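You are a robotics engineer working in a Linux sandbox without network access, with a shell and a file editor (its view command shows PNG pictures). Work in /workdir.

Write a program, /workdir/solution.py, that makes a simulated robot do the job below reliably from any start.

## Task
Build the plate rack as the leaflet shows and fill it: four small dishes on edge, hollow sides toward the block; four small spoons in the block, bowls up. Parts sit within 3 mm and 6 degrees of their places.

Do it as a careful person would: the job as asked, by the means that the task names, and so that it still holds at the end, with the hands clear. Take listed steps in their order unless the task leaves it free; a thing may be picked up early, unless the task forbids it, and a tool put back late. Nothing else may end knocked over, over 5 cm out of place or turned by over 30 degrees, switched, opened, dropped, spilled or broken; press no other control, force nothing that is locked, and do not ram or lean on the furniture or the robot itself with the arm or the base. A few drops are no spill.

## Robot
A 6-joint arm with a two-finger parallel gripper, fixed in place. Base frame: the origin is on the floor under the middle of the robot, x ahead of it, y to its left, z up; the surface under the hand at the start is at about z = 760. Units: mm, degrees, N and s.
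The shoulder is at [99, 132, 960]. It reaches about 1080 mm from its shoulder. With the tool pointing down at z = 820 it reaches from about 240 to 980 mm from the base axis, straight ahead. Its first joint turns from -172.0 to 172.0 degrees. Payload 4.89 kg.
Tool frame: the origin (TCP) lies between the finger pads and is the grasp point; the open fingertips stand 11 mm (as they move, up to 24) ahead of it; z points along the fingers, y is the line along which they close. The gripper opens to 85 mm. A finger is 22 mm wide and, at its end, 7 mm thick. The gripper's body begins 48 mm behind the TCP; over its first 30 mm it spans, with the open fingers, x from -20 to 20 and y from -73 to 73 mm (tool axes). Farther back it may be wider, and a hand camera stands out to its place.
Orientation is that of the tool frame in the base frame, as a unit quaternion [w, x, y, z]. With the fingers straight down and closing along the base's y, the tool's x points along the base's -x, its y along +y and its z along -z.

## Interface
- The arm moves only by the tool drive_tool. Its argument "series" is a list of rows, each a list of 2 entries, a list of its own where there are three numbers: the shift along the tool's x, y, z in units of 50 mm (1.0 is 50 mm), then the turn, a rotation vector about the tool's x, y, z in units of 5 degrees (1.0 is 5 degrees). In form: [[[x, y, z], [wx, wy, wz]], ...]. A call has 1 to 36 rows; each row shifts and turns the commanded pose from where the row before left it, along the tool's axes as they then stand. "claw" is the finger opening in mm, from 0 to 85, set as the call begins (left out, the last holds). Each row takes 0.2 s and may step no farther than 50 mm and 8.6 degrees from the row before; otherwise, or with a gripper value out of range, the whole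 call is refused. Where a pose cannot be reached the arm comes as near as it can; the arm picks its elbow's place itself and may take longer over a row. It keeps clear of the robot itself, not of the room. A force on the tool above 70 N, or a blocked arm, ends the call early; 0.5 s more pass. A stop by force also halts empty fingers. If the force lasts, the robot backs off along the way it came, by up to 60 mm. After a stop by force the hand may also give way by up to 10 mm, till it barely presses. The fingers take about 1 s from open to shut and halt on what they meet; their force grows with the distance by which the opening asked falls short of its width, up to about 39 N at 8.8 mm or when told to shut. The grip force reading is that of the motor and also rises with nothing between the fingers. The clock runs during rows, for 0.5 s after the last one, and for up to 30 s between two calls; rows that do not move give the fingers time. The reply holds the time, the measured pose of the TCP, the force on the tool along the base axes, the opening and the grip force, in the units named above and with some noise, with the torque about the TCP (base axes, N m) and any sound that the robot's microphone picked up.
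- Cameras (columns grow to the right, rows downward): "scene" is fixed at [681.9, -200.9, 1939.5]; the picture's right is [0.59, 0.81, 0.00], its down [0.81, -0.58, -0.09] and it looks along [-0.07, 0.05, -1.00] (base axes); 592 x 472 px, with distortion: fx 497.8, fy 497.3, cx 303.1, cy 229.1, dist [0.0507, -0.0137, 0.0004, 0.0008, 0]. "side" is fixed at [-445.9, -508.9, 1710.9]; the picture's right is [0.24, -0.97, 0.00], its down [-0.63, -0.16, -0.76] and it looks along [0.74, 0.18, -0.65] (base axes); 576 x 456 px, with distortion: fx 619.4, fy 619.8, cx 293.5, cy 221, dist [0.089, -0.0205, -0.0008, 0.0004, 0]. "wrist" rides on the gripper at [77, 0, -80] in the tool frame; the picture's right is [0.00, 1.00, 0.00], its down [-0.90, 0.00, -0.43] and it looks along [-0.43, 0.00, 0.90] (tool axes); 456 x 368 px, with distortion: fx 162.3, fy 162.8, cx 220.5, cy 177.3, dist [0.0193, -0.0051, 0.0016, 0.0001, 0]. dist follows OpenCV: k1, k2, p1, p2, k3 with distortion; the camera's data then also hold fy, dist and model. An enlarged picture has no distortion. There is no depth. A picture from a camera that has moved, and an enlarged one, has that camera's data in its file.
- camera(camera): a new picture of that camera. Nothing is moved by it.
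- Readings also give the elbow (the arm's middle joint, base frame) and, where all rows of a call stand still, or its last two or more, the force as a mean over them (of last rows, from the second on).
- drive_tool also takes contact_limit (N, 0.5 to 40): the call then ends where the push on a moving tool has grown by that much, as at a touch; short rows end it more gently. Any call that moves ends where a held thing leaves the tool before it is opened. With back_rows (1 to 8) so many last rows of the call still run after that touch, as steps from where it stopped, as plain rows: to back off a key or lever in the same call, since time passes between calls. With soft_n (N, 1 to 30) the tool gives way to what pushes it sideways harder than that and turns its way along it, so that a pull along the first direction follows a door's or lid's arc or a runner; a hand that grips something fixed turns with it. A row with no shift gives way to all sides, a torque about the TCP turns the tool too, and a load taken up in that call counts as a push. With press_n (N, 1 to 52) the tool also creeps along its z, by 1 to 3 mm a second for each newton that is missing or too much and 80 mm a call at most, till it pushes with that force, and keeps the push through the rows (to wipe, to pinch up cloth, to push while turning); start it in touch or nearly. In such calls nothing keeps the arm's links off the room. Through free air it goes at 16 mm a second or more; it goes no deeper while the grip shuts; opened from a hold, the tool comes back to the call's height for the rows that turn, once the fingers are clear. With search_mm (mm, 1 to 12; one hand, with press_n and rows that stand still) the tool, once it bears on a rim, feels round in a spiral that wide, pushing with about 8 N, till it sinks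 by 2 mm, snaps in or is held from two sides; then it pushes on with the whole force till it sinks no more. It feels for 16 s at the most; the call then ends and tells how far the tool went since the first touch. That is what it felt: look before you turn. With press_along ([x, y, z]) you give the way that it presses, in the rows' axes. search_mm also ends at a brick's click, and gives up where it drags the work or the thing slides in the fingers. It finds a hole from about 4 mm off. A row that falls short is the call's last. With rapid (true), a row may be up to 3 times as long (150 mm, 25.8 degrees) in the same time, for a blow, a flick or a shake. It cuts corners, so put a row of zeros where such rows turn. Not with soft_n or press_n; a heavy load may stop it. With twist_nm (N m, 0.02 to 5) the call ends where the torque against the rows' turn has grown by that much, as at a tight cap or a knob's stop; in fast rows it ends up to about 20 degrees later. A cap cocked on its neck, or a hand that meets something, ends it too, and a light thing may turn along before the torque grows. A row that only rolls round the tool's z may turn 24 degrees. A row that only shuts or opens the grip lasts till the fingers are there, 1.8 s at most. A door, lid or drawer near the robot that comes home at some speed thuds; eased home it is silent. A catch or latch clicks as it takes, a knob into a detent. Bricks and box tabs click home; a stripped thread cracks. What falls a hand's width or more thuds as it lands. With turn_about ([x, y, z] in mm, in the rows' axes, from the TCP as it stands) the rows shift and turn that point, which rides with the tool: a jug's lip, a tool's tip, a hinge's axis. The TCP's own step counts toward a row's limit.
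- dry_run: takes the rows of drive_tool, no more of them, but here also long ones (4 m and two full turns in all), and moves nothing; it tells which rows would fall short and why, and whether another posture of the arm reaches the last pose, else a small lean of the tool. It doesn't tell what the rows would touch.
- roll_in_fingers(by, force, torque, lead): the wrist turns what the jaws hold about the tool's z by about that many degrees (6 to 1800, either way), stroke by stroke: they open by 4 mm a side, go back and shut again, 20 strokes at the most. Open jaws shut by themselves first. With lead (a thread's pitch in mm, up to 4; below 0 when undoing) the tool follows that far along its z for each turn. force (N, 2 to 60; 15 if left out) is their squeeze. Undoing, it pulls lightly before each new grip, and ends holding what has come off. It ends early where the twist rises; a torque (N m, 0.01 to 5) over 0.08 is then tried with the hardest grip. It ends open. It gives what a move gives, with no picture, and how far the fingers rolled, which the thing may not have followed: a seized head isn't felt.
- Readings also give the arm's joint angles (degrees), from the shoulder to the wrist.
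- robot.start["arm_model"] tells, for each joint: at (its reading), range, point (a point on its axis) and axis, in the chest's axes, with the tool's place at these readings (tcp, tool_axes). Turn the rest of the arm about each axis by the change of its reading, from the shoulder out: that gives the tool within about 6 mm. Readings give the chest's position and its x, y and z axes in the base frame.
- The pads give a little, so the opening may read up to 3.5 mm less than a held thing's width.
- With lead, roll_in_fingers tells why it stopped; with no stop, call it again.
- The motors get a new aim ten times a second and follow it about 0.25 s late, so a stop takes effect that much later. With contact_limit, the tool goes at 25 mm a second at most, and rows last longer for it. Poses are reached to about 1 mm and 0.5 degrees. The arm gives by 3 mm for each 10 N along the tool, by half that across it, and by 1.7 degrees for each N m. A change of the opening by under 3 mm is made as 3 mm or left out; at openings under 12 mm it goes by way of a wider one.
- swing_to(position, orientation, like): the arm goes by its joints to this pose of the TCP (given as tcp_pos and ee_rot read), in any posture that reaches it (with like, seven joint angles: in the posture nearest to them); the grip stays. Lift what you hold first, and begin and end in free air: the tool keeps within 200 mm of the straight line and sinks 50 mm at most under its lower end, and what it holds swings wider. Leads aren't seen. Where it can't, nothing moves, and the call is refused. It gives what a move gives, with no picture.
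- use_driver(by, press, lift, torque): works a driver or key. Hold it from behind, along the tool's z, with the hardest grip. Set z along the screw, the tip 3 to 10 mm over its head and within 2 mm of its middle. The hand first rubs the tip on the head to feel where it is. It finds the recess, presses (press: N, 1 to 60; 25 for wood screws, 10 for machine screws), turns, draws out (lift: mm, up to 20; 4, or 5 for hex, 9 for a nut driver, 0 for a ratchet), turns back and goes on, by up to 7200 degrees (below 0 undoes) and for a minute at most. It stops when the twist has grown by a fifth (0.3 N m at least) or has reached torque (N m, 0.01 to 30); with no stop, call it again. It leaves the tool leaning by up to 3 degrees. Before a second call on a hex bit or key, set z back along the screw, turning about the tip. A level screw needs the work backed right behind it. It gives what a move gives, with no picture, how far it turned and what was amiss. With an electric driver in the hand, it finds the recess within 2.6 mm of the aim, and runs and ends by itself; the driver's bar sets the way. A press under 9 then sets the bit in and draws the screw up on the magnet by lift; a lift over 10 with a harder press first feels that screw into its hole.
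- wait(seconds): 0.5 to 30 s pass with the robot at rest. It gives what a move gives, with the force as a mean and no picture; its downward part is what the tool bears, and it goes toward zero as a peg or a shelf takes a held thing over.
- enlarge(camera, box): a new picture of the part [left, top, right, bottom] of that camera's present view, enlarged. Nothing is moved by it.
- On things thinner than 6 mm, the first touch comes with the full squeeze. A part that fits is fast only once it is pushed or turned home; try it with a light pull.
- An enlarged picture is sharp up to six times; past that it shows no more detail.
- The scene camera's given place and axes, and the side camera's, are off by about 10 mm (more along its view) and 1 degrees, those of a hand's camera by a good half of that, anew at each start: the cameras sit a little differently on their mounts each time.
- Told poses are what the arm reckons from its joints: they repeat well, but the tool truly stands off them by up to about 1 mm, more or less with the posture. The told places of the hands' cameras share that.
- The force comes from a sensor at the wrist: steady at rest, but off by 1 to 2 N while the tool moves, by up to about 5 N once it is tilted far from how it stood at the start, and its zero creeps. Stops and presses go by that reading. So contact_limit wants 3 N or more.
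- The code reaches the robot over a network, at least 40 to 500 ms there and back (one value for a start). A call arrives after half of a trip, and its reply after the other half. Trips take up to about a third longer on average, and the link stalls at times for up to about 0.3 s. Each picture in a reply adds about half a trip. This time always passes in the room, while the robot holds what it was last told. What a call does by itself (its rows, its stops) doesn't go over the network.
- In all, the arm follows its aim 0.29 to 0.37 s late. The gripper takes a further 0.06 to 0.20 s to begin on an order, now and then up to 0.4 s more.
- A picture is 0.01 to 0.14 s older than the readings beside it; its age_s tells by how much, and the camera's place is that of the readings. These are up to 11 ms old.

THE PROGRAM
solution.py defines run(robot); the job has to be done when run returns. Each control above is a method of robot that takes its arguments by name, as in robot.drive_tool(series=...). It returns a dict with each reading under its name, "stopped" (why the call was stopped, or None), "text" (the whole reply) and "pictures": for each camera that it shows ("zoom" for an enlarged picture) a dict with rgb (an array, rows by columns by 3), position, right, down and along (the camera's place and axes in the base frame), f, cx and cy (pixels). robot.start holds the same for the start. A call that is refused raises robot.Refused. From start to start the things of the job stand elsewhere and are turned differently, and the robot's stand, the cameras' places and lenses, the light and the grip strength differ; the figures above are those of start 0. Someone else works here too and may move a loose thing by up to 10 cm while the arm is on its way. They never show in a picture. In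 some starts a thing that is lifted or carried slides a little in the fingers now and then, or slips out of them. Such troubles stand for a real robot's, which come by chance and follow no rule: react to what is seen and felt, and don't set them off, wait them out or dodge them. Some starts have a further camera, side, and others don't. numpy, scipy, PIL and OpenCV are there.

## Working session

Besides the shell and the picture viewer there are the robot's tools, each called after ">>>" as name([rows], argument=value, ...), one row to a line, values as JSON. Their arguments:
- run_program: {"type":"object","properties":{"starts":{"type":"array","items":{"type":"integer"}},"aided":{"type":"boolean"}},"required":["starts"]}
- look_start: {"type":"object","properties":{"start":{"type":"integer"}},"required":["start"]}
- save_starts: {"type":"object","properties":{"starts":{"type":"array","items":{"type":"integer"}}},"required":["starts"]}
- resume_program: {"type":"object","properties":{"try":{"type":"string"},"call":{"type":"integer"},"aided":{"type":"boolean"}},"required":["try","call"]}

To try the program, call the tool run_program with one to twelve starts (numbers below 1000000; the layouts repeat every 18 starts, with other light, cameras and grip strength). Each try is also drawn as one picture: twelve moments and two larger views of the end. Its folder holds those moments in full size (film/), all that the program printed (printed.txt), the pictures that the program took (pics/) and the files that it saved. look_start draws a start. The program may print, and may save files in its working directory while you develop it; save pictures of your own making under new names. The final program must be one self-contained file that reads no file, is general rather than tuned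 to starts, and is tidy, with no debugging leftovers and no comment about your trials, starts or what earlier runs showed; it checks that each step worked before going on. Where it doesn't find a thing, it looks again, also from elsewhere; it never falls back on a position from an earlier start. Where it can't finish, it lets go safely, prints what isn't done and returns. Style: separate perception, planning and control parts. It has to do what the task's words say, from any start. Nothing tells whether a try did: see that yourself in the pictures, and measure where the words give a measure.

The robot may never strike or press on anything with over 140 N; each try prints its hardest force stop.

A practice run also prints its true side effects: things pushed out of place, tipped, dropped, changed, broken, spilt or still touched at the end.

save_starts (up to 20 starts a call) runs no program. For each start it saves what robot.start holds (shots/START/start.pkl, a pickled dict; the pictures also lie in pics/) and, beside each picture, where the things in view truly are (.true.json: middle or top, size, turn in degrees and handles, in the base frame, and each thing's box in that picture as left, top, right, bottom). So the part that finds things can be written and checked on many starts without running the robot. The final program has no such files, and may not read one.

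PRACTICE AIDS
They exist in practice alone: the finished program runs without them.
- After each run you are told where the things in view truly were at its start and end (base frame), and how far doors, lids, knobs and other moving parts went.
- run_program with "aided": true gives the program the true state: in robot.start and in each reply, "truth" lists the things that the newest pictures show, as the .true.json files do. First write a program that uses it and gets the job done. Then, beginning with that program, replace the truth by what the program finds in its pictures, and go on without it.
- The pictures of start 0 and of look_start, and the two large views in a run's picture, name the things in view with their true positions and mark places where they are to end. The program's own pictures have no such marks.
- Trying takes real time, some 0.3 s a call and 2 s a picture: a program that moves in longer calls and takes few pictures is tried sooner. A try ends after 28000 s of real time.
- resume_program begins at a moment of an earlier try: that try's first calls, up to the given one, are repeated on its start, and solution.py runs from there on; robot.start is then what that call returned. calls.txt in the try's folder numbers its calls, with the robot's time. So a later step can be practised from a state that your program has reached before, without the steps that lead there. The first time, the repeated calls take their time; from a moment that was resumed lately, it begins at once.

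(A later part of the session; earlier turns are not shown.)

```bash
cd /workdir; cat src/30_planning.py
```

```text
# ----------------------------------------------------------------------------------------
# Planning: the arm's postures, what is in its way, routes and grasps
# ----------------------------------------------------------------------------------------


class Posture(NamedTuple):
    angles: np.ndarray      # the first joint, the wrist's pitch and roll, and the last joint
    limbs: np.ndarray       # balls that cover the arm
    spare: float            # the angle that is left to the nearest limit


class Kinematics:
    """The arm with its elbow up, from the model that the robot gives of itself."""

    def __init__(self, start):
        model = start['arm_model']
        chest = pose(np.array(start['chest axes']).T, start['chest position'])
        self.foot, shoulder, _, elbow, forearm, link, wrist = apply(chest, model['point'])
        left = chest[:3, :3] @ model['axis'][1]
        self.shoulder_side, self.elbow_side, self.wrist_side = np.array([shoulder, elbow, wrist]) @ left - self.foot @ left
        self.upper_arm = np.linalg.norm(np.cross(elbow - shoulder, left))
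        self.forearm = np.linalg.norm(np.cross(forearm - elbow, left))
        pointing = chest[:3, :3] @ model['axis'][6]
        self.link = np.linalg.norm(np.cross(wrist - link, pointing))
        self.hand = (apply(chest, model['tcp']) - link) @ pointing
        self.low, self.high = np.delete(np.array(model['range']), 2, 0).T
        self.stand = [Solid(shift(self.foot - 50 * UP), (72, 72, 120), True),
                      Solid(shift(self.foot - [110, 0, 260]), (210, 130, 100))]

    @staticmethod
    def attitude(angles):
        swing, pitch, roll, spin = angles
        return turn(UP, swing) @ turn(EY, -pitch) @ turn(EX, roll) @ TOOL_DOWN @ turn(UP, spin)

    def posture(self, tool):
        """The arm's posture at a pose of the tool, or None if that is out of its range."""
        x, z = tool[:3, 0], tool[:3, 2]
        wrist = tool[:3, 3] - self.hand * z - self.foot
        reach = np.hypot(wrist[0], wrist[1])
        if reach < self.wrist_side + 40:
            return None
        swing = bearing(wrist) - np.degrees(np.arcsin(self.wrist_side / reach))
        ahead, left = heading(swing), heading(swing + 90)
        roll = np.degrees(np.arcsin(np.clip(z @ left, -1, 1)))
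        if abs(roll) > 80:
            return None
        link = unit(np.cross(z, left))
        pitch = bearing([link @ ahead, link[2]])
        spin = bearing([-link @ x, np.cross(link, z) @ x])
        joint = wrist - self.link * link
        span = np.hypot(joint @ ahead, joint[2])
        bend = (span ** 2 - self.upper_arm ** 2 - self.forearm ** 2) / (2 * self.upper_arm * self.forearm)
        if abs(bend) >= 1:
            return None
        bend = np.arccos(bend)
        lean = np.arctan2(joint @ ahead, joint[2]) - np.arctan2(np.sin(bend), self.upper_arm / self.forearm + np.cos(bend))
        joints = np.array([swing, np.degrees(lean), np.degrees(bend), np.degrees(lean + bend) + pitch, 90 + roll, spin])
        spare = min(*joints - self.low, *self.high - joints, joints[2] - 11, 75 - abs(roll))
        if spare < -3:
            return None
        elbow = self.upper_arm * (np.sin(lean) * ahead + np.cos(lean) * UP)
        end = joint - (self.wrist_side - self.elbow_side) * left
        limbs = np.r_[beads(self.shoulder_side * left, elbow + self.shoulder_side * left, 9, 55),
                      beads(elbow + self.elbow_side * left, end, 11, 43),
                      beads(end - 22 * left, joint, 5, 44),
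                      beads(joint - 22 * link, wrist, 4, 44)]
        return Posture(np.array([swing, pitch, roll, spin]), moved_balls(shift(self.foot), limbs), spare)


def gap_between(first, second):
    apart_by = np.linalg.norm(first[:, None, :3] - second[None, :, :3], axis=2)
    return (apart_by - first[:, None, 3] - second[None, :, 3]).min()


class Planner:
    """Judges poses and finds routes among the solids that it is given, for the arm and its load."""

    def __init__(self, kinematics, solids, load=None):
        self.kinematics, self.solids, self.load = kinematics, solids, load

    def clearance(self, tool, extras=None):
        """The least gap that the arm leaves, with further balls that ride with the tool.

        A joint's limit counts like a thing in the way.  The load's gap counts twice, so that it is carried low.
        """
        posture = self.kinematics.posture(tool)
        if posture is None:
            return -np.inf
        limbs = posture.limbs
        hand = moved_balls(tool, PALM if extras is None else np.r_[PALM, extras])
        gaps = [distances(np.r_[limbs[9:], hand], self.solids).min(),
                distances(np.r_[limbs[16:], hand], self.kinematics.stand).min(),
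                gap_between(limbs[:20], hand[3:]),
                gap_between(limbs[:9], np.r_[limbs[24:], hand[:3]]) + 10,
                8 * (posture.spare - 4)]
        if self.load:
            carried = moved_balls(tool @ self.load.pose, self.load.kind.balls)
            gaps += [2 * distances(carried, self.solids + self.kinematics.stand).min(), gap_between(limbs[:20], carried)]
        return min(gaps)

    def lifted(self, tool, height):
        """The pose raised to the height, and drawn in toward the robot as far as its reach demands."""
        raised = shift(0, 0, max(height - tool[2, 3], 0)) @ tool
        for back in range(0, 300, 15) if height > tool[2, 3] else []:
            choice = shift(-back * level(tool[:3, 3] - self.kinematics.foot)) @ raised
            posture = self.kinematics.posture(choice)
            if posture and posture.spare > 7:
                return choice
        return raised

    def path(self, start, goal, height, bulge):
        """Poses that rise to the height, cross while the wrist turns, and sink, with eased corners."""
        ends = [self.kinematics.posture(tool) for tool in (start, goal)]
        a, b = start[:3, 3], goal[:3, 3]
        spin = apart(start, goal)[1] if None in ends else np.abs(ends[1].angles - ends[0].angles)[1:].sum()
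        over_a, over_b = (self.lifted(tool, height)[:3, 3] for tool in (start, goal))
        middle = (over_a + over_b) / 2 + bulge * level(a + b)
        keys = np.c_[[a, over_a, middle, over_b, b], [0, 0, 0.5, 1, 1]]
        steps = np.diff(keys, axis=0)
        times = np.r_[0, np.cumsum(np.maximum(np.linalg.norm(steps[:, :3], axis=1) / 38, steps[:, 3] * spin / 6))]
        marks = np.linspace(0, times[-1], int(np.ceil(times[-1])) + 1)
        keys = np.array([np.interp(marks, times + 1e-9 * np.arange(5), column) for column in keys.T]).T
        keys = ndimage.convolve1d(np.r_[keys, keys[-1:]], [0.25, 0.5, 0.25], axis=0, mode='nearest')
        poses = []
        for *place, share in keys:
            attitude = blend(start, goal, share) if None in ends else \
                self.kinematics.attitude((1 - share) * ends[0].angles + share * ends[1].angles)
            poses.append(pose(attitude[:3, :3], place))
        return poses

    def routes(self, start, goal, extras):
        """Free routes between two poses, the short and roomy ones first."""
        limits = [max(self.clearance(tool, extras), -60) for tool in (start, goal)]
        if limits[1] < -2:
            return
        top = max(start[2, 3], goal[2, 3])
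        shapes = [(-np.inf, 0)] + [(top + rise, bulge) for bulge in (0, -90, 90) for rise in (0, 20, 45, 80, 130, 200, 300)]
        tight = []
        for shape in shapes:
            poses = self.path(start, goal, *shape)
            checked = poses + [blend(a, b, 0.5) for a, b in zip([start] + poses, poses)]
            wanted = np.full(len(checked), 30.0)
            for end, limit in zip((start, goal), limits):
                aside = [np.hypot(*(tool - end)[:2, 3]) + 2 * apart(end, tool)[1] for tool in checked]
                wanted = np.minimum(wanted, limit + np.array(aside) / 4 - 2)
            gaps = np.array([self.clearance(tool, extras) for tool in checked])
            if np.all(gaps >= wanted):
                yield poses
            elif np.all(gaps >= np.minimum(wanted, 10)):
                tight.append((np.min(gaps - wanted), poses))
        for _, poses in sorted(tight, key=lambda entry: -entry[0]):
            yield poses

    def viewpoints(self, mount, target, distance, count, extras):
        """Sets of poses that see the target from so many sides, the nearest and most upright first."""
        slants = [(0, 0)] + [(degrees, way) for degrees in (20, 40) for way in range(0, 360, 45)]
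        wishes = sorted(itertools.product((0, 180, 45, -45, 90, -90, 135, -135), slants),
                        key=lambda wish: min(abs(wish[0]), 190 - abs(wish[0])) + 3 * wish[1][0])
        for further, (spin, (degrees, way)) in itertools.product((0, 80, 170), wishes):
            middle = turn(heading(way), degrees) @ frame([0, 0, 0], -UP, -level(target)) @ turn(UP, spin)
            tools = [view_pose(mount, target, distance + further, middle @ turn(heading(360 * side / count), 14))
                     for side in range(count)]
            if all(self.clearance(tool, extras) > 22 for tool in tools):
                yield tools

    def vantages(self, mount, target, distance, azimuth, extras):
        """Poses that look down on the target at a slant, from about that direction."""
        for slant, aside, spin in itertools.product((45, 35, 25), (0, 12, -12), (0, 180, 60, -60, 120, -120)):
            way = heading(azimuth + aside)
            attitude = turn(np.cross(UP, way), slant) @ frame([0, 0, 0], -UP, -way) @ turn(UP, spin)
            tool = view_pose(mount, target, distance, attitude)
            if self.clearance(tool, extras) > 22:
                yield tool

    def circuit(self, mount, target, distance, extras):
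        """Poses that see the target from all round, with the hand turned in different ways and looking past it."""
        for index, (spin, glance) in enumerate(((-80, 20), (0, -20), (0, 20), (80, 20), (150, -20))):
            upright = frame([0, 0, 0], -UP, -level(target)) @ turn(UP, spin)
            for tilt, aside in itertools.product((25, 12), (0, 40, -40, 80, -80, 120, -120)):
                attitude = turn(heading(bearing(target) + 144 * index + aside), tilt) @ upright
                tool = view_pose(mount, target, distance, attitude) @ turn_at(mount[:3, 3], EX, glance)
                if self.clearance(tool, extras) > 22:
                    yield tool
                    break


def view_pose(mount, target, distance, attitude):
    """The tool's pose that shows the target clear of the fingers, along the attitude's z."""
    axes = (attitude @ turn(EY, 6))[:3, :3]
    return pose(axes, target - distance * attitude[:3, 2] - axes @ mount[:3, 3])


class Bench:
    """What is known of the table: the base with the parts on it, the leaflet, and the loose things."""

    def __init__(self):
        self.table, self.base, self.leaflet = TABLE, None, None
        self.built, self.loose, self.row = [], [], [-350, 350]
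        self.vacated, self.phantoms, self.failed_grasps = [], [], []

    def free_places(self, kind=None):
        return [place for place in PLACES if kind in (None, place.kind) and place not in self.built]

    def next_place(self):
        """The leaflet's order; spoons go in from the robot's side, so the farthest slot comes first."""
        places = self.free_places(self.free_places()[0].kind)
        return max(places, key=lambda place: np.linalg.norm((self.base @ place.pose)[:2, 3]) * (place.kind is SPOON))

    def rack(self):
        return [Thing(BASE, self.base)] + [Thing(place.kind, self.base @ place.pose) for place in self.built]

    def doubts(self, thing):
        """How often a near look showed no such thing there."""
        return sum(map(thing.overlaps, self.phantoms))

    def lacks(self, kind):
        return sum(thing.kind is kind and not self.doubts(thing) for thing in self.loose) < len(self.free_places(kind))

    def known(self):
        return self.rack() + [Thing(LEAFLET, self.leaflet)] + self.loose

    def admit(self, things):
        """Takes up those of the things, which are of one kind, that are likeliest to be real and meant for the rack."""
        for thing in sorted(things, key=lambda thing: thing.lie.least - thing.quality + 0.2 * self.doubts(thing)):
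            aside, behind, _ = apply(inverse(self.leaflet), thing.points.mean(0))
            wanted = sum(other.kind is thing.kind for other in self.loose) <= len(self.free_places(thing.kind))
            if wanted and thing.quality > thing.lie.least and behind < 250 and not thing.clashes(self.known()):
                self.loose.append(thing)
                self.row.append(aside)

    def things(self, *without):
        """The solids of all that stands up from the table."""
        if self.leaflet is None:
            return [Solid(shift(0, 0, self.table), (3000, 3000, LEAFLET_HEIGHT + 10))]
        return self.outskirts() + bulk_of(thing for thing in self.known() if thing not in without)

    def outskirts(self):
        """The table behind the leaflet and beyond the ends of the row of parts counts as cluttered."""
        return [Solid(self.leaflet @ shift(x, y, 0), (500, 500, LEAFLET_HEIGHT))
                for x, y in ((min(self.row) - 650, 470), (max(self.row) + 615, 470), (0, 790))]

    def solids(self, *without):
        boards = Solid(shift(0, 0, self.table + BOARD - 100), (3000, 3000, 100))
        sockets = [SOCKETS._replace(pose=thing.pose @ SOCKETS.pose) for thing in self.vacated if thing.kind is DIVIDER]
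        return [boards] + sockets + self.things(*without)


class Grasp(NamedTuple):
    """The tool's pose on a thing, the thing's pose in the tool once it is lifted, and what speaks against it."""
    tool: np.ndarray
    held: np.ndarray
    opening: float
    cost: float
    slack: float = 3    # how far short of that pose the hand may be stopped
    nips: tuple = ()    # the openings through which strong fingers shut while it begins to rise
    rough: bool = False  # whether it is left to chance how the thing sits in the fingers


def firm_grasp(tool, *details):
    return Grasp(tool, inverse(tool), *details)


def divider_grasps(where):
    """On the top bar, leaning so that the camera sees the legs from the side; one that lies flat is pinched from above."""
    def on_bar(spot, lean, pitch, way, depth):
        return shift(spot) @ turn(EX, lean) @ frame([0, 0, 0], -UP, way) @ turn(EY, pitch) @ shift(0, 0, depth - fingertip(0))

    for side, way in itertools.product((1, -1), (EX, -EX)):
        for pitch in (0, 20, -20):
            yield firm_grasp(on_bar([0, 0, 0], 24 * side, pitch, way, 18), 20, abs(pitch) / 3)
        for x, lean in itertools.product((0, 28, -28), (35, 45, 55, 65, 75)):
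            yield firm_grasp(on_bar([x, 0, 0], lean * side, 0, way, 16), 16, lean / 5 + abs(x) / 7, 9)
        for x, z, lean in itertools.product((0, 28, -28), (0, -CROSSBAR), range(50, 131, 10)):
            tool = on_bar([x, 0, z], lean * side, 0, way, 8)
            slant = angle_between((where @ tool)[:3, 2], -UP)
            if slant < 25:
                yield firm_grasp(tool, 16, (8 if z else 45) + slant / 2 + abs(x) / 7, 6.3)


def divider_rests(bench):
    """Flat on the base's free half, with the top bar jutting out over an edge, where a finger can get under it."""
    return [frame([*bar, WIRE], outward, np.cross(outward, UP)) for bar, outward in (((80, 100), EY), ((80, -100), -EY), ((186, 0), EX))]


def block_rests(bench):
    """Beside the base, away from its free half, and not so far in front of the leaflet that the table may end there."""
    rests = [shift(x, y, BLOCK_HEIGHT - BASE_HEIGHT) for x in (-110, -70, 270) for y in (-140, 140)]
    return [rest for rest in rests if (inverse(bench.leaflet) @ bench.base @ rest)[1, 3] > -255]


def spoon_rests(bench):
    """Where spoons were laid out."""
    return [inverse(bench.base) @ thing.pose for thing in bench.vacated if thing.kind is SPOON]


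def block_grasps(where):
    for pitch, offset, way in itertools.product((0, 20, -20), (0, 25, -25), (EX, -EX)):
        tool = frame([offset, 0, -4], -UP, way) @ turn(EY, pitch)
        yield firm_grasp(tool, 58, abs(pitch) / 4 + abs(offset) / 4)


def dish_grasps(where, opening=16):
    """On the brim, which turns flat to the pads; where the dish lies flat, leaning outward with one finger low under it."""
    for tilt, direction, side in itertools.product((48, 70, 90), range(0, 360, 12), (1, -1)):
        sin, cos, outward = np.sin(np.radians(tilt)), np.cos(np.radians(tilt)), heading(direction)
        along, across = -(sin * outward + cos * UP), cos * outward - sin * UP
        middle, depth = ((RIM + BRIM) * cos + 1.5 * sin) / 2, (90 - tilt) / 10 - BRIM * sin - 0.5
        tool = frame(middle * across + (depth - fingertip(opening)) * along, along, side * np.cross(across, along))
        held = frame([0, -side, fingertip(2) + BRIM + 0.5], -side * EY, -UP)
        slant = angle_between((where @ tool)[:3, 2], -UP)
        if slant < 62:
            cost = abs(tilt - angle_between(where[:3, 2], UP) - 48) / 4 - 20 * (where[2, :3] @ outward)
            yield Grasp(tool, held, opening, cost, 3.5, (7.5, 4.4) if tilt < 60 else ())


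def spoon_grasps(where, opening=19):
    """On the edges of the handle, leaning over the bowl; else a pinch from above, however it is rolled."""
    def on_handle(x, tilt, way):
        along = rotation(EY * tilt) @ -UP
        corner = FINGER_WIDTH / 2 * abs(along[0])
        height = min(1, corner - 5)
        return frame([x, 0, height] - fingertip(opening) * along, along, way), (height - corner - 1.5) / along[2]

    for twin, tilt in itertools.product(SPOON.twins, (50, 55, 45, 60)):
        if abs(where[2, 1]) < 0.4 and (where @ twin)[2, 2] > -0.2:
            tool, slack = on_handle(-19, tilt, UP)
            yield firm_grasp(twin @ tool, opening, abs(tilt - 50) / 2, slack)
    unrolled = turn(EX, np.degrees(np.arctan2(-where[2, 1], where[2, 2])))
    for x, tilt, way in itertools.product((-19, -48, 8), (0, 25, -25), (EX, -EX)):
        tool, slack = on_handle(x, tilt, way)
        cost = 8 + abs(tilt) / 4 + abs(x + 10) / 8
        yield Grasp(unrolled @ tool, inverse(tool), opening, cost, slack + 5 * abs(where[2, 1]), rough=True)


class Handling(NamedTuple):
    """How a kind of part is taken and set down."""
    grasps: Callable
    width: tuple        # the least and greatest opening at which the fingers hold it
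    play: tuple         # how far it may sit off in the fingers: shifts and turns in its own axes
    hover: float        # the height above its place at which it is clear of the rack
    way_in: tuple       # steps from there to just over its seat: along the base, and up
    push: float         # the force with which it may be pushed in
    search: float       # how far round the hand may feel for its seat
    short: float        # how far above its place the hand has to stop
    slack: float        # how much higher still it may be let go
    release: float      # the opening that lets it go
    lift: float = 35    # how far it is raised before it is carried
    rests: Callable = None  # gives poses, in the base's axes, in which it can be laid down to be taken anew


OVER = 4    # how far over the mouth of its seat a part is brought before it is felt down
HANDLING = {
    DIVIDER: Handling(divider_grasps, (4, 7.5), play=(2, 0.4, 1, 2, 1, 0.2), hover=30, way_in=((0, HOLE_DEPTH + OVER),),
                      push=8, search=2.5, short=-3, slack=9, release=14, rests=divider_rests),
    BLOCK: Handling(block_grasps, (37.5, 42), play=(2, 0.3, 2, 0.3, 2, 0.2), hover=30, way_in=((0, DOWEL_HEIGHT + OVER),),
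                    push=8, search=2.5, short=-3, slack=4.5, release=60, rests=block_rests),
    DISH: Handling(dish_grasps, (1.2, 3.5), play=(0, 0, 0.3, 0.5, 0.5, 2),
                   hover=135, way_in=((-6.7, 128), (-6.7, 106.5), (3.8, 106), (3.3, 14), (0, 12)),
                   push=8, search=0, short=-4, slack=16, release=12.5, lift=95),
    SPOON: Handling(spoon_grasps, (8.5, 12.5), play=(2, 0.3, 0.3, 0.5, 2, 0.5), hover=70, way_in=((0, SLOT_DEPTH + OVER),),
                    push=4, search=0, short=4, slack=6, release=19, rests=spoon_rests)}


class Plan(NamedTuple):
    """A grasp, the motions that raise the thing, and the pose on the base to which it goes: its place, or else a rest."""
    merit: float
    grasp: Grasp
    way_up: list
    goal: np.ndarray
    direct: bool


def way_up(kind, where, direct):
    """A lying divider would turn in the fingers, so on the way to its place it is first tipped up on its legs."""
    slant, motions = angle_between(where[:3, 2], UP), [np.eye(4)]
    if kind is DIVIDER and direct and slant > 30:
        motions = [shift(0, 0, 3) @ turn_at(apply(where, -LEG * UP), np.cross(where[:3, 2], UP), degrees)
                   for degrees in np.linspace(0, slant - 25, 6)[1:]]
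    return motions + [shift(0, 0, 25) @ motions[-1]]


class GraspPlanner:
    """Finds the ways to take one loose thing, as if some others were gone."""

    def __init__(self, kinematics, bench, thing, *gone):
        self.kinematics, self.bench, self.thing, self.kind = kinematics, bench, thing, thing.kind
        self.planner, self.others = Planner(kinematics, bench.solids(thing, *gone)), bench.things(thing, *gone)

    def room_to_take(self, where, grasp, motions):
        tool, clearance = where @ grasp.tool, self.planner.clearance
        shallow = tool @ shift(0, 0, -grasp.slack)
        if apply(shallow, finger_corners(grasp.opening))[:, 2].min() < min(self.bench.table + BOARD, self.kind.lowest(where)) - 1:
            return -np.inf
        jaws = np.r_[fingers(grasp.opening), fingers(grasp.opening) * [1, 0, 1, 1]]
        return min(clearance(tool) + 8, clearance(tool @ shift(0, 0, -40)), clearance(shift(0, 0, 105) @ motions[-1] @ tool),
                   *(clearance(motion @ tool) + 8 for motion in motions[2:-1:2]),
                   2 * distances(moved_balls(shallow, jaws), self.others).min() + 16)

    def room_to_set(self, tool, grasp):
        clearance = self.planner.clearance
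        return min(clearance(shift(0, 0, 20) @ tool, fingers(grasp.opening)) + 10, clearance(tool) + 8,
                   clearance(tool @ shift(0, 0, -30)) + 25, clearance(shift(0, 0, 130) @ tool))

    def between(self, where, goals, direct):
        """The plans that bring the thing from a pose to one of the goals, the best first; each goal comes with its cost."""
        plans, motions = [], way_up(self.kind, where, direct)
        for grasp in HANDLING[self.kind].grasps(where) if goals else []:
            if direct and grasp.rough:
                continue
            taking, room = where @ grasp.tool, self.room_to_take(where, grasp, motions)
            failures = sum(np.max(apart(taking, tool) / np.array([25, 8])) < 1 for tool in self.bench.failed_grasps)
            for (cost, goal), twin in itertools.product(goals if room > 4 else [], self.kind.twins):
                setting = self.bench.base @ goal @ twin @ inverse(grasp.held)
                least = min(room, self.room_to_set(setting, grasp), 28)
                if least > 4:
                    first, last = (self.kinematics.posture(tool).angles[1:] for tool in (taking, setting))
                    effort = np.abs(last - first).sum() / 50 + (abs(first[2]) + abs(last[2])) / 100
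                    plans.append(Plan(least - effort - cost - grasp.cost - 12 * failures, grasp, motions, goal @ twin, direct))
        return sorted(plans, key=lambda plan: -plan.merit)

    def gap(self, goal, solids):
        return distances(moved_balls(self.bench.base @ goal, self.kind.balls), solids).min()

    def free_rests(self):
        rests = HANDLING[self.kind].rests
        return [rest for rest in (rests(self.bench) if rests else []) if self.gap(shift(0, 0, 5) @ rest, self.others) > 3]

    def plans(self, place):
        """The plans for a place; a thing that no good grasp takes there goes to a rest from which one does."""
        base, loose = self.bench.base, bulk_of(thing for thing in self.bench.loose if thing is not self.thing)
        goals, rests = [(0, place.pose)] if self.gap(place.pose, loose) > 0 else [], self.free_rests()
        plans = self.between(self.thing.pose, goals, True)
        rested = any(apart(base @ rest, self.thing.pose)[0] < 12 for rest in rests)
        if plans and plans[0].merit > (-25 if rested else -5):
            return plans
        onward = [(15 - plan.merit, rest) for rest in rests for plan in self.between(base @ rest, goals, True)[:1]]
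        plans += self.between(self.thing.pose, sorted(onward, key=lambda entry: entry[0])[:4], False)
        return sorted(plans, key=lambda plan: -plan.merit)

    def asides(self):
        """The plans that only get the thing out of the way."""
        return self.between(self.thing.pose, [(0, rest) for rest in self.free_rests()], False)
```

```bash
cd /workdir; cat src/50_scout.py; cat dev/hooks.py; cat dev/x8.py; cat dev/tools.py
```

```text
# ----------------------------------------------------------------------------------------
# The job: looking round
# ----------------------------------------------------------------------------------------


class Scout:
    """Takes the camera round the table and keeps the bench up to date."""

    def __init__(self, pilot):
        self.pilot, self.arm, self.bench, self.camera = pilot, pilot.arm, pilot.bench, Camera(pilot.arm)

    def begin(self):
        rise = max(self.bench.table + 400 - self.arm.aim[2, 3], 1)
        self.arm.travel([shift(0, 0, rise) @ self.arm.aim], claw=85)
        self.seek_base()
        self.calibrate(470)
        self.survey()
        self.calibrate(230)

    def overlook(self, spot, half):
        """A picture from high above of the square round a spot, or None if the arm can't get there."""
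        for lean in (0.15, 0.35, 0.55, 0.75):
            attitude = frame(spot, lean * level(spot) - UP, -level(spot))
            tool = view_pose(self.camera.mount, spot, 480 * np.hypot(1, lean), attitude)
            if self.pilot.planner.clearance(tool) > 22 and self.pilot.go(tool, 85):
                return self.camera.look(apply(frame(spot, UP, level(spot)), corners([-half, half], [-half, half], [0])))
        return None

    def seek_base(self):
        """Looks where the overhead camera suggests the base, then all round."""
        picture = self.arm.robot.camera(camera='scene')['pictures']['scene']
        view, top = View(picture, told_eye(picture)), shift(0, 0, self.bench.table + BASE_HEIGHT)
        hints = Survey([view], view.on_plane(view.centre, top)[0], 650).candidates(BASE.outline, top, range(0, 180, 3), 2)
        ring = [apply(top, radius * heading(degrees)) for radius in (550, 800) for degrees in range(-90, 91, 30)]
        for spot in [hint[:3, 3] for _, hint in hints] + ring:
            view = self.overlook(spot, 240)
            sighting = view and sight_base(view, spot)
            if sighting:
                self.bench.base = sighting.pose
                return
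        raise Mishap('the base was not found')

    def calibrate(self, distance):
        """Measures the camera's mount and the base's pose together, on the base's holes."""
        bench = self.bench
        for _ in range(4):
            sightings, target = [], apply(bench.base, 0.7 * HOLES.mean(0))
            for tool in self.pilot.planner.circuit(self.camera.mount, target, distance, self.pilot.extras()):
                if self.pilot.go(tool):
                    sighting = sight_base(self.camera.look(BASE.hull(bench.base, distance / 10)), bench.base[:3, 3])
                    if sighting:
                        bench.base = sighting.pose
                        sightings.append(sighting)
            if len(sightings) < 4:
                self.seek_base()
                continue
            mount, base, error = calibrate(sightings, bench.base)
            if error < distance / 130:
                self.camera.mount, bench.base, bench.table = mount, base, base[2, 3] - BASE_HEIGHT
                return
        raise Mishap('the hand camera could not be measured')

    def sweep(self, further, count):
        """Pictures along an arc round the robot that runs so much further out than the base."""
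        middle = self.bench.base[:3, 3]
        radius = np.hypot(*middle[:2]) + further
        angles = bearing(middle) + np.degrees(170 / radius) * np.arange(-count, count + 1)
        if bearing(self.arm.aim[:3, 3]) > bearing(middle):
            angles = angles[::-1]
        views = [self.overlook(radius * heading(degrees) + middle[2] * UP, 230) for degrees in angles]
        return [view for view in views if view]

    def survey(self, upset=None, spot=None):
        """Finds the leaflet and the loose parts, of which one kind may have fallen near a spot; looks on while some are lacking."""
        bench, views = self.bench, self.sweep(0, 3)
        for further, radius in ((260, 370), (-130, 720), (400, 720)):
            views += self.sweep(further, 3)
            if bench.leaflet is None:
                found = find(Survey(views, bench.base[:3, 3], 400), LEAFLET, LAID_OUT[LEAFLET], bench.table, 5)
                bench.leaflet = found[0].pose if found else None
            if bench.leaflet is not None:
                self.take_stock(Survey(views, bench.base[:3, 3], 720), upset and Survey(views, spot, radius, upset is SPOON), upset)
                if not any(map(bench.lacks, HANDLING)):
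                    return
        if bench.leaflet is None:
            raise Mishap('the leaflet was not found')

    def take_stock(self, survey, around_spot, upset):
        """Lists the loose things.  Those that have stayed come first, then the plainest kinds; they rule out others in their room."""
        bench = self.bench
        known, bench.loose = [thing for thing in bench.loose if not bench.doubts(thing)], []
        bench.admit([thing if thing.quality == SURE else examine(survey.views, thing.kind, thing.lie, thing.pose) for thing in known])
        for kind in (BLOCK, DISH, SPOON, DIVIDER):
            if kind is upset or bench.lacks(kind):
                found = find(survey, kind, LAID_OUT[kind], bench.table, 16, bench.known())
                if upset:
                    found += find(around_spot if kind is upset else survey, kind, FALLEN[kind], bench.table, 12, bench.known())
                bench.admit(found)

    def find_base(self):
        """Measures the base anew, with whatever is on it."""
        bench = self.bench
        tops = [moved_outline(place.pose, BLOCK.outline) for place in bench.built if place.kind is BLOCK]
        rack = Kind('rack', np.concatenate([BASE.outline] + tops), [])
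        lie = LAID_OUT[BASE]._replace(turns=range(0, 360, 3), least=0.35)
        found = find(Survey(self.sweep(0, 1), bench.base[:3, 3], 400), rack, lie, bench.table, 5)
        if not found:
            raise Mishap('the base was not found again')
        bench.base = min((found[0].pose @ twin for twin in BASE.twins), key=lambda where: apart(where, bench.base)[1])
        first, second = (fit_rack([view], bench.base, bench.built).pose for view in self.views_of(BASE.hull(bench.base, 10), 330))
        bench.base = blend(first, second, 0.5)

    def views_of(self, points, distance, count=2, opening=None):
        """Near pictures of the points, from so many sides."""
        choices = self.pilot.planner.viewpoints(self.camera.mount, points.mean(0), distance, count, self.pilot.extras(opening))
        for tools in itertools.islice(choices, 8):
            first = np.argmin([apart(tool, self.arm.aim)[0] for tool in tools])
            views = [self.camera.look(points) for tool in tools[first:] + tools[:first] if self.pilot.go(tool, opening)]
            if len(views) == count:
                return views
        raise Mishap('no way was found to a near view')

    def inspect(self, thing):
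        """Measures a loose thing from near by; tells whether it is there."""
        result = measure(self.views_of(thing.kind.hull(thing.pose, 12), 220, 4 if thing.fallen or thing.kind is DIVIDER else 2, 20), thing)
        if result.quality < 0.85 * thing.lie.least:
            self.bench.loose.remove(thing)
            self.bench.phantoms.append(thing)
            return False
        thing.pose = result.pose
        self.bench.loose = [other for other in self.bench.loose if other is thing or not thing.overlaps(other)]
        return True

    def confirm(self, thing):
        """Checks from where the hand is that the thing has stayed in its place."""
        view = self.camera.look(thing.kind.hull(thing.pose, 8))
        if fit([view], thing.kind.outline, thing.pose, (1, 1, 1, 0.5, 0.5, 0.5), (4, 2), 0.7).quality < 0.3:
            self.bench.phantoms.append(thing)
            raise Mishap('it is no longer where it was seen')

    def follow_base(self, least=0.0):
        """Keeps up with the base, which slides easily; shifts below 'least' are put down to the view."""
        bench = self.bench
        result = fit_rack([self.camera.look(BASE.hull(bench.base, 10))], bench.base, bench.built)
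        moved = np.abs(BASE.hull(result.pose) - BASE.hull(bench.base)).max()
        if result.quality < (0.48 if moved > 2 else 0.3):
            raise Mishap('the base has moved')
        if moved > least:
            bench.base = result.pose

    def sight_slots(self):
        """The base's pose as the block's slots show it from here."""
        base, seat = self.bench.base, STEPS[1][0].pose
        view = self.camera.look(BLOCK.hull(base @ seat, 10))
        result = fit([view], moved_outline(seat, BLOCK.outline), base, (2, 2, 0, 0, 0, 1), about=base @ seat)
        if result.quality < 0.35:
            raise Mishap('the base has moved')
        return result.pose

    def view_load(self):
        load = self.pilot.load
        if load.kind is not SPOON:
            return self.camera.look(load.kind.hull(self.arm.tool @ load.pose, 25))
        view = self.camera.look(apply(self.arm.tool @ load.pose, corners([-85, 45], [-10, 10], [-8, 8])))
        view.opening = None
        return view

    def measure_load(self):
        """Measures how the load sits in the fingers; tells whether it is seen there."""
        load, view = self.pilot.load, self.view_load()
        result = fit_held(view, load.kind, view.tool @ load.pose, HANDLING[load.kind].play)
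        if result.quality > 0.3:
            load.pose, load.quality = inverse(view.tool) @ result.pose, result.quality
        return result.quality > 0.3

    def check_load(self):
        if not self.measure_load():
            raise Mishap(f'the {self.pilot.load.kind.name} is not seen in the fingers')

    def load_stays(self, place):
        """Tells whether the load, sunk into its place, still sits in the fingers as it did."""
        if place.kind is DISH:
            return True
        load, view = self.pilot.load, self.view_load()
        where = view.tool @ load.pose
        rows = above(self.bench.base[2, 3] + place.sunk, where, held_outline(load.kind, apply(inverse(where), view.eye[:3, 3])))
        return fit([view], rows, where, (2, 1, 1, 2, 2, 1), (5, 2), 0.7).quality > 0.7 * min(load.quality, 0.65)

    def view_from(self, azimuth, points):
        """A slanting picture of the points, or None if the arm can't get there."""
        tools = self.pilot.planner.vantages(self.camera.mount, points.mean(0), 290, azimuth, self.pilot.extras())
        return self.camera.look(points) if any(map(self.pilot.go, itertools.islice(tools, 6))) else None

    def review(self, kind):
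        """Looks at the rack from two sides, and from others while a part is missed.

        The places for that kind which are no longer filled become free; what has fallen into free ones is returned.
        """
        bench, places = self.bench, [place for place in PLACES if place.kind is kind]
        points = np.concatenate([kind.hull(bench.base @ place.pose, 15) for place in places])
        front = bearing(bench.base[:3, 1] * np.sign(apply(inverse(bench.base), self.pilot.kinematics.foot)[1]))
        seen, looked = {}, False
        for asides in ((45, -45), (75, -20), (20, -75)):
            views = [view for view in (self.view_from(front + aside, points) for aside in asides) if view]
            for place in places if views else []:
                result, looked = fit_standing(views, place, bench.base), True
                if result.quality > STANDING[kind]:
                    seen.setdefault(place, result.pose)
            if looked and all(place in seen for place in places if place in bench.built):
                break
        if not looked:
            raise Mishap('no way was found to a view of the rack')
        bench.built = [place for place in bench.built if place in seen or place.kind is not kind]
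        return [Thing(kind, where, FALLEN[kind], SURE) for place, where in seen.items() if place not in bench.built]


import pickle,sys,time,random,base64,zlib
np.set_printoptions(precision=2,suppress=True,linewidth=170)
U=unit([-1,-1,0]); V=unit([1,-1,0])
STUCK=[]; LOG=[]; DBG=[]; ARM=[None]; CALLS=[0]; CHECKPOINTS=[]; RESUME=None
DROPS={}; DROP=[None]; RNG=random.Random(); ONLY=None; EXTRA=None
KINDS={k.name:k for k in (BASE,LEAFLET,DIVIDER,BLOCK,DISH,SPOON)}; ALL=list(PLACES); SKIP=False; TRUTH={}
def dbg(*a): DBG.append('t%.0f '%(ARM[0].reading['clock'] if ARM[0] else 0)+' '.join(str(x) for x in a))
class Counting:
    def __init__(s,r): s.r=r
    def __getattr__(s,n):
        x=getattr(s.r,n)
        if n in('start','Refused'): return x
        def f(*a,**k):
            CALLS[0]+=1; r=x(*a,**k)
            if n=='enlarge':
                for t in r.get('truth') or []: TRUTH[(t['name'],*(int(c//6) for c in t['centre']))]=t
            return r
        return f
_look=Camera.look
def look(self,points=None):
    v=_look(self,points); v.clock=self.arm.reading['clock']; v.fits=[]; v.index=len(LOG); v.caller=sys._getframe(1).f_code.co_name; v.caller=sys._getframe(2).f_code.co_name.replace('measure_load','check_load') if v.caller=='view_load' else v.caller; LOG.append(v)
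    if len(LOG)>25: LOG[-25].__dict__.pop('slopes',None)
    return v
Camera.look=look
_init=Arm.__init__
def init(self,robot): _init(self,robot); ARM[0]=self
Arm.__init__=init
NAMES={id(k.outline):k.name for k in KINDS.values()}
_fit=fit
def fit(views,outline,guess,*a,**k):
    r=_fit(views,outline,guess,*a,**k); who=sys._getframe(1).f_code.co_name
    if who=='<genexpr>': who='inspect'
    if who=='measure': who='inspect'
    elif who=='inspect': who='attempt'
    if who not in('examine','attempt','fit_standing','inspect'):
        for v in views:
            if hasattr(v,'fits') and len(v.fits)<40: v.fits.append((outline,r.pose,r.quality))
        E=inverse(guess)@r.pose
        dbg('  fit',who,NAMES.get(id(outline),len(outline)),[getattr(v,'index','') for v in views],'q%.2f n%d'%(r.quality,r.shown),E[:3,3],rotation_vector(E),*((r.pose[:3,3].round(),'tilt %.0f'%angle_between(r.pose[:3,2],UP)) if who=='inspect' else ()))
    return r
_stock=Scout.take_stock
def take_stock(self,*a):
    t=time.process_time(); _stock(self,*a)
    for v in LOG: v.__dict__.pop('slopes',None)
    dbg('  stock %.0fs'%(time.process_time()-t),' '.join('%s%s %.2f(%d,%d,%d)'%(x.kind.name[:3],'' if x.lie is LAID_OUT.get(x.kind) else '*',x.quality,*x.pose[:3,3]) for x in self.bench.loose))
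Scout.take_stock=take_stock
_cal=calibrate
def calibrate(s,b):
    r=_cal(s,b); E=inverse(HAND_CAMERA)@r[0]; dbg('calibrated',[len(x[2]) for x in s],E[:3,3],rotation_vector(E),'base',r[1][:3,3],'%.2f'%bearing(r[1][:3,0]),'err %.2f'%r[2]); return r
def say(a,t=''):
    r=a.reading; dbg(t,np.array(r['tcp_pos']),'F',r.get('mean force',r['wrist_force']),'w',r['width'],'g',r['grip_force'],('force' if 'as much as was asked' in (r['stopped'] or '') else (r['stopped'] or '')[:50]),r.get('sound',''))
_follow=Arm.follow
def follow(self,poses,**k):
    if DROP[0] is not None and len(poses)>1 and 'search_mm' not in k and 'claw' not in k:
        lengths=np.cumsum([sum(apart(a,b)) for a,b in zip([self.aim]+poses,poses)]); n=int(np.searchsorted(lengths,DROP[0])); DROP[0]-=lengths[-1]
        if DROP[0]<0:
            DROP[0]=None; _follow(self,poses[:n],**k); p=self.aim[:3,3].round()
            _follow(self,poses[n:n+4],claw=min(self.opening+9,85)); _follow(self,[self.aim],claw=0); _follow(self,[self.aim])
            self.reading['stopped']='the held thing left the tool (made)'; self.aim=self.tool; print('DROP made at',p); return False
    r=_follow(self,poses,**k)
    if (not r and ('contact_limit' not in k or 'left' in self.reading['stopped']) and 'search_mm' not in k) or self.reading.get('sound'): say(self,'  stop '+str(k))
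    return r
Arm.follow=follow
_cf=Arm.can_follow
def can_follow(self,poses):
    r=_cf(self,poses)
    if not r: dbg('dry run refused',poses[-1][:3,3])
    return r
Arm.can_follow=can_follow
_go=Pilot.go
def go(self,goal,*a,**k):
    r=_go(self,goal,*a,**k)
    if not r: dbg('no route',sys._getframe(1).f_code.co_name,goal[:3,3],'%.0f %.0f'%(self.planner.clearance(self.arm.aim,self.extras()),self.planner.clearance(goal,self.extras()))); STUCK.append(([tuple(x) for x in self.bench.solids()],self.arm.aim,goal,self.extras(*a),self.load and (self.load.kind.name,self.load.pose)))
    return r
Pilot.go=go
def save_log():
    pickle.dump(STUCK,open('stuck.pkl','wb')); pickle.dump(CHECKPOINTS,open('checkpoints.pkl','wb'))
    pickle.dump([{k:x for k,x in v.__dict__.items() if k!='slopes'} for v in LOG],open('log.pkl','wb'))
    open('debug.txt','w').write('\n'.join(DBG)+'\n')
_creep=Arm.creep
def creep(self,goal,*a,**k):
    r=_creep(self,goal,*a,**k); dbg('  creep',r,self.tool[:3,3]-goal[:3,3],'F',self.reading['wrist_force']); return r
Arm.creep=creep
_grip=Arm.grip
def grip(self,o):
    if o>9: DROP[0]=None
    _grip(self,o); say(self,'grip %g'%o)
    if sys._getframe(1).f_code.co_name=='take' and DROP[0] is None and o==0:
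        n,p,lo,hi=DROPS.get(TAKEN[0].name,(0,0,0,0))
        if n and RNG.random()<p: DROPS[TAKEN[0].name]=(n-1,p,lo,hi); DROP[0]=RNG.uniform(lo,hi)
Arm.grip=grip
TAKEN=[None]
def pack(t): return (t.kind.name,t.pose,None if t.lie is None else t.lie is LAID_OUT.get(t.kind),t.quality)
def unpack(x): k=KINDS[x[0]]; return Thing(k,x[1],None if x[2] is None else (LAID_OUT if x[2] else FALLEN)[k],x[3])
def checkpoint(b,what):
    e=b.bench
    CHECKPOINTS.append(dict(call=CALLS[0],what=what,clock=b.arm.reading['clock'],kin={k:([tuple(s) for s in x] if k=='stand' else x) for k,x in b.pilot.kinematics.__dict__.items()},mount=b.scout.camera.mount,
        table=e.table,base=e.base,leaflet=e.leaflet,built=[ALL.index(p) for p in e.built],loose=[pack(t) for t in e.loose],vacated=[pack(t) for t in e.vacated],row=list(e.row),
        phantoms=[pack(t) for t in e.phantoms],failed=list(e.failed_grasps),load=b.pilot.load and pack(b.pilot.load),origin=b.origin,spot=b.spot,plan=b.plan and (b.plan.merit,tuple(b.plan.grasp),*b.plan[2:])))
    return '#%d'%(len(CHECKPOINTS)-1)
for _n in ('pick','take','lay_down','deliver','release','recover'):
    def _wrap(f,n):
        def g(self,*a,**k):
            if n=='take': TAKEN[0]=a[0].kind
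            dbg('==',n,getattr(a[0],'kind',a[0]).name if a else '','w',self.arm.opening,checkpoint(self,n) if n in('pick','recover') else '',
                *(('merit %.0f'%a[1].merit,'direct' if a[1].direct else 'rest %s'%a[1].goal[:2,3].round(),'z',a[1].grasp.tool[:3,2],'at',a[1].grasp.tool[:3,3].round()) if n=='take' else ()))
            r=f(self,*a,**k)
            if n=='release' and EXTRA: EXTRA(self,*a)
            return r
        return g
    setattr(Builder,_n,_wrap(getattr(Builder,_n),_n))
def restore(b,c):
    e=b.bench; e.table,e.base,e.leaflet,e.row,e.failed_grasps=c['table'],c['base'],c['leaflet'],c['row'],c['failed']
    e.built=[ALL[i] for i in c['built']]; e.loose=[unpack(x) for x in c['loose']]; e.phantoms=[unpack(x) for x in c['phantoms']]; e.vacated=[unpack(x) for x in c['vacated']]
    b.scout.camera.mount=c['mount']; b.pilot.load=c['load'] and unpack(c['load']); b.origin=c['origin']; b.spot=c['spot']; b.plan=c['plan'] and Plan(c['plan'][0],Grasp(*c['plan'][1]),*c['plan'][2:])
_run=run
def run(robot):
    RNG.seed(str(robot.start['tcp_pos'])+str(DROPS))
    if RESUME:
        c=pickle.loads(zlib.decompress(base64.b64decode(RESUME))); CALLS[0]=c['call']
        def kin(self,start): self.__dict__.update(c['kin']); self.stand=[Solid(*s) for s in self.stand]
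        Kinematics.__init__=kin; Scout.begin=lambda self:None
        _b=Builder.build; _r=Builder.bring; todo=[c['what']=='recover']
        def build(self): restore(self,c); _b(self)
        def bring(self,place):
            if todo[0]: todo[0]=False; raise Mishap('resumed')
            _r(self,place)
        Builder.build=build; Builder.bring=bring
    if ONLY: PLACES[:]=[p for p in PLACES if p.kind.name in ONLY]
    if SKIP:
        _c=Builder.build
        def build2(self):
            while True:
                try: return _c(self)
                except Mishap as m:
                    if 'could not be set' not in str(m) or 'divider' in str(m) or 'block' in str(m): raise
                    print('SKIP',m); self.give_up(); self.pilot.load=None; PLACES.remove(self.bench.next_place()); Scout.begin=lambda self:None
        Builder.build=build2
    try: _run(Counting(robot))
    finally: save_log()
_fl=fit_held
def fit_held(view,kind,where,play):
    r=_fl(view,kind,where,play); E=inverse(where)@r.pose; p=apply(inverse(where)@view.tool,[0,0,18]); dbg('  load [%d] q%.2f'%(view.index,r.quality),apply(E,p)-p,rotation_vector(E))
    view.fits[:]=[(held_outline(kind,apply(inverse(r.pose),view.eye[:3,3])),r.pose,r.quality)]; return r
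_search=Arm.search
def search(self,*a): p=self.tool[:3,3]; _search(self,*a); dbg('  search',self.tool[:3,3]-p)
Arm.search=search
_print=print
def print(*a): dbg('!!',*a); _print('t%.0f'%ARM[0].reading['clock'],*a)
_stands=fit_standing; QS=[]
def fit_standing(views,place,base):
    r=_stands(views,place,base); QS.append(r); return r
_review=Scout.review
def review(self,kind):
    n=len(LOG); was=''.join('x' if p in self.bench.built else '-' for p in PLACES if p.kind is kind); del QS[:]; r=_review(self,kind)
    dbg('  review',kind.name,list(range(n,len(LOG))),was,*['%.2f'%q.quality for q in QS])
    for v in LOG[n:]: v.fits[:]=[(kind.outline,q.pose,q.quality) for q in QS]
    return r
Scout.review=review
_measure=measure
def measure(views,thing):
    r=_measure(views,thing); E=inverse(thing.pose)@r.pose
    for v in views: v.fits[:]=[(thing.kind.outline,r.pose,r.quality)]
    dbg('  fit inspect',thing.kind.name+'*'*thing.fallen,[v.index for v in views],'q%.2f n%d'%(r.quality,r.shown),E[:3,3].round(),rotation_vector(E).round(),r.pose[:3,3].round(),'tilt %.0f'%angle_between(r.pose[:3,2],UP)); return r
_survey=Scout.survey
def survey(self,upset=None,spot=None):
    TRUTH.clear(); _survey(self,upset,spot)
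    if upset and TRUTH:
        known=[p.points.mean(0) for p in self.bench.rack() if p.kind is upset]
        dbg('  truth',' '.join('(%d,%d,%d) tilt %d'%(*t['centre'],t['tilt']) for t in TRUTH.values() if t['name'] in('wire divider','spoon block','small steel dish','small steel spoon') and t['name'].endswith(upset.name) and all(np.hypot(*(k-t['centre'])[:2])>14 for k in known)))
Scout.survey=survey

_t=Builder.take
def take(self,thing,plan):
    if thing.kind is not DISH and not thing.fallen and RNG.random()<0.8:
        s=RNG.uniform(3,{DIVIDER:12,BLOCK:10,SPOON:13}[thing.kind]); g=plan.grasp; print('SLIDE made',thing.kind.name,round(s,1))
        plan=plan._replace(grasp=g._replace(tool=shift(s,0,0)@g.tool if thing.kind is SPOON else g.tool@shift(0,0,-s)))
    _t(self,thing,plan)
Builder.take=take
SKIP=True; PATIENCE=4
import pickle,glob,json,sys,os,time
for f in sorted(glob.glob('/workdir/src/[0-9]*.py')): exec(compile(open(f).read(),f,'exec'))
np.set_printoptions(precision=2,suppress=True,linewidth=200)
U=unit([-1,-1,0]); V=unit([1,-1,0])
def load(path):
    if not path.endswith('.pkl'): path=f'/workdir/runs/{path}/log.pkl'
    out=[]
    for d in pickle.load(open(path,'rb')):
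        v=View.__new__(View); v.__dict__.update(d); out.append(v)
    return out
def draw(v,items=None,scale=1,text=''):
    im=cv2.resize(v.rgb,None,fx=scale,fy=scale,interpolation=cv2.INTER_CUBIC)
    if items is None: items=[f[:2] for f in v.fits[-6:]]; text+=' '+' '.join('%.2f'%f[2] for f in v.fits[-6:])
    for rows,T in items:
        P=apply(T,rows[:,:3]); side=unit(np.cross(rows[:,3:6]@T[:3,:3].T,P-v.eye[:3,3]))
        for sg in (1,-1):
            Q=P+sg*side*rows[:,6:7]
            for q,h in zip(v.project(Q),v.shows(Q)):
                if np.abs(q).max()<5000: cv2.circle(im,tuple(np.int32(np.round(((q+.5)*scale-.5)*16))),14,(0,255,0) if h else (255,0,0),-1,cv2.LINE_AA,4)
    cv2.putText(im,text,(3,14),0,.45,(255,255,0),1,cv2.LINE_AA)
    return im
def show(ims,path='/workdir/pics/a.png',cols=3):
    h=max(i.shape[0] for i in ims); w=max(i.shape[1] for i in ims); rows=-(-len(ims)//cols); W=np.zeros((rows*h,min(cols,len(ims))*w,3),np.uint8)
    for k,i in enumerate(ims): W[k//cols*h:k//cols*h+i.shape[0],k%cols*w:k%cols*w+i.shape[1]]=i
    cv2.imwrite(path,W[...,::-1])
KINDS={k.name:k for k in (BASE,LEAFLET,DIVIDER,BLOCK,DISH,SPOON)}
def unpack(x): k=KINDS[x[0]]; return Thing(k,x[1],None if x[2] is None else (LAID_OUT if x[2] else FALLEN)[k],x[3])
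def state(run,n):
    c=pickle.load(open(f'/workdir/runs/{run}/checkpoints.pkl','rb'))[n]; e=Bench()
    e.table,e.base,e.leaflet,e.row,e.failed_grasps=c['table'],c['base'],c['leaflet'],c['row'],c['failed']
    c.setdefault('vacated',[]); e.built=[PLACES[i] for i in c['built']]; e.loose=[unpack(x) for x in c['loose']]; e.phantoms=[unpack(x) for x in c['phantoms']]; e.vacated=[unpack(x) for x in c['vacated']]
    k=Kinematics.__new__(Kinematics); k.__dict__.update(c['kin']); k.stand=[Solid(*s) for s in k.stand]
    return e,k,c
if __name__=='__main__':
    L=load(sys.argv[1]); sc=float(sys.argv[2]); idx=[int(i) for i in sys.argv[3:]] or range(len(L))
    show([draw(L[i],None,sc,'%d t%.0f'%(i,L[i].clock)) for i in idx],cols=max(1,int(4.2/sc)))
```

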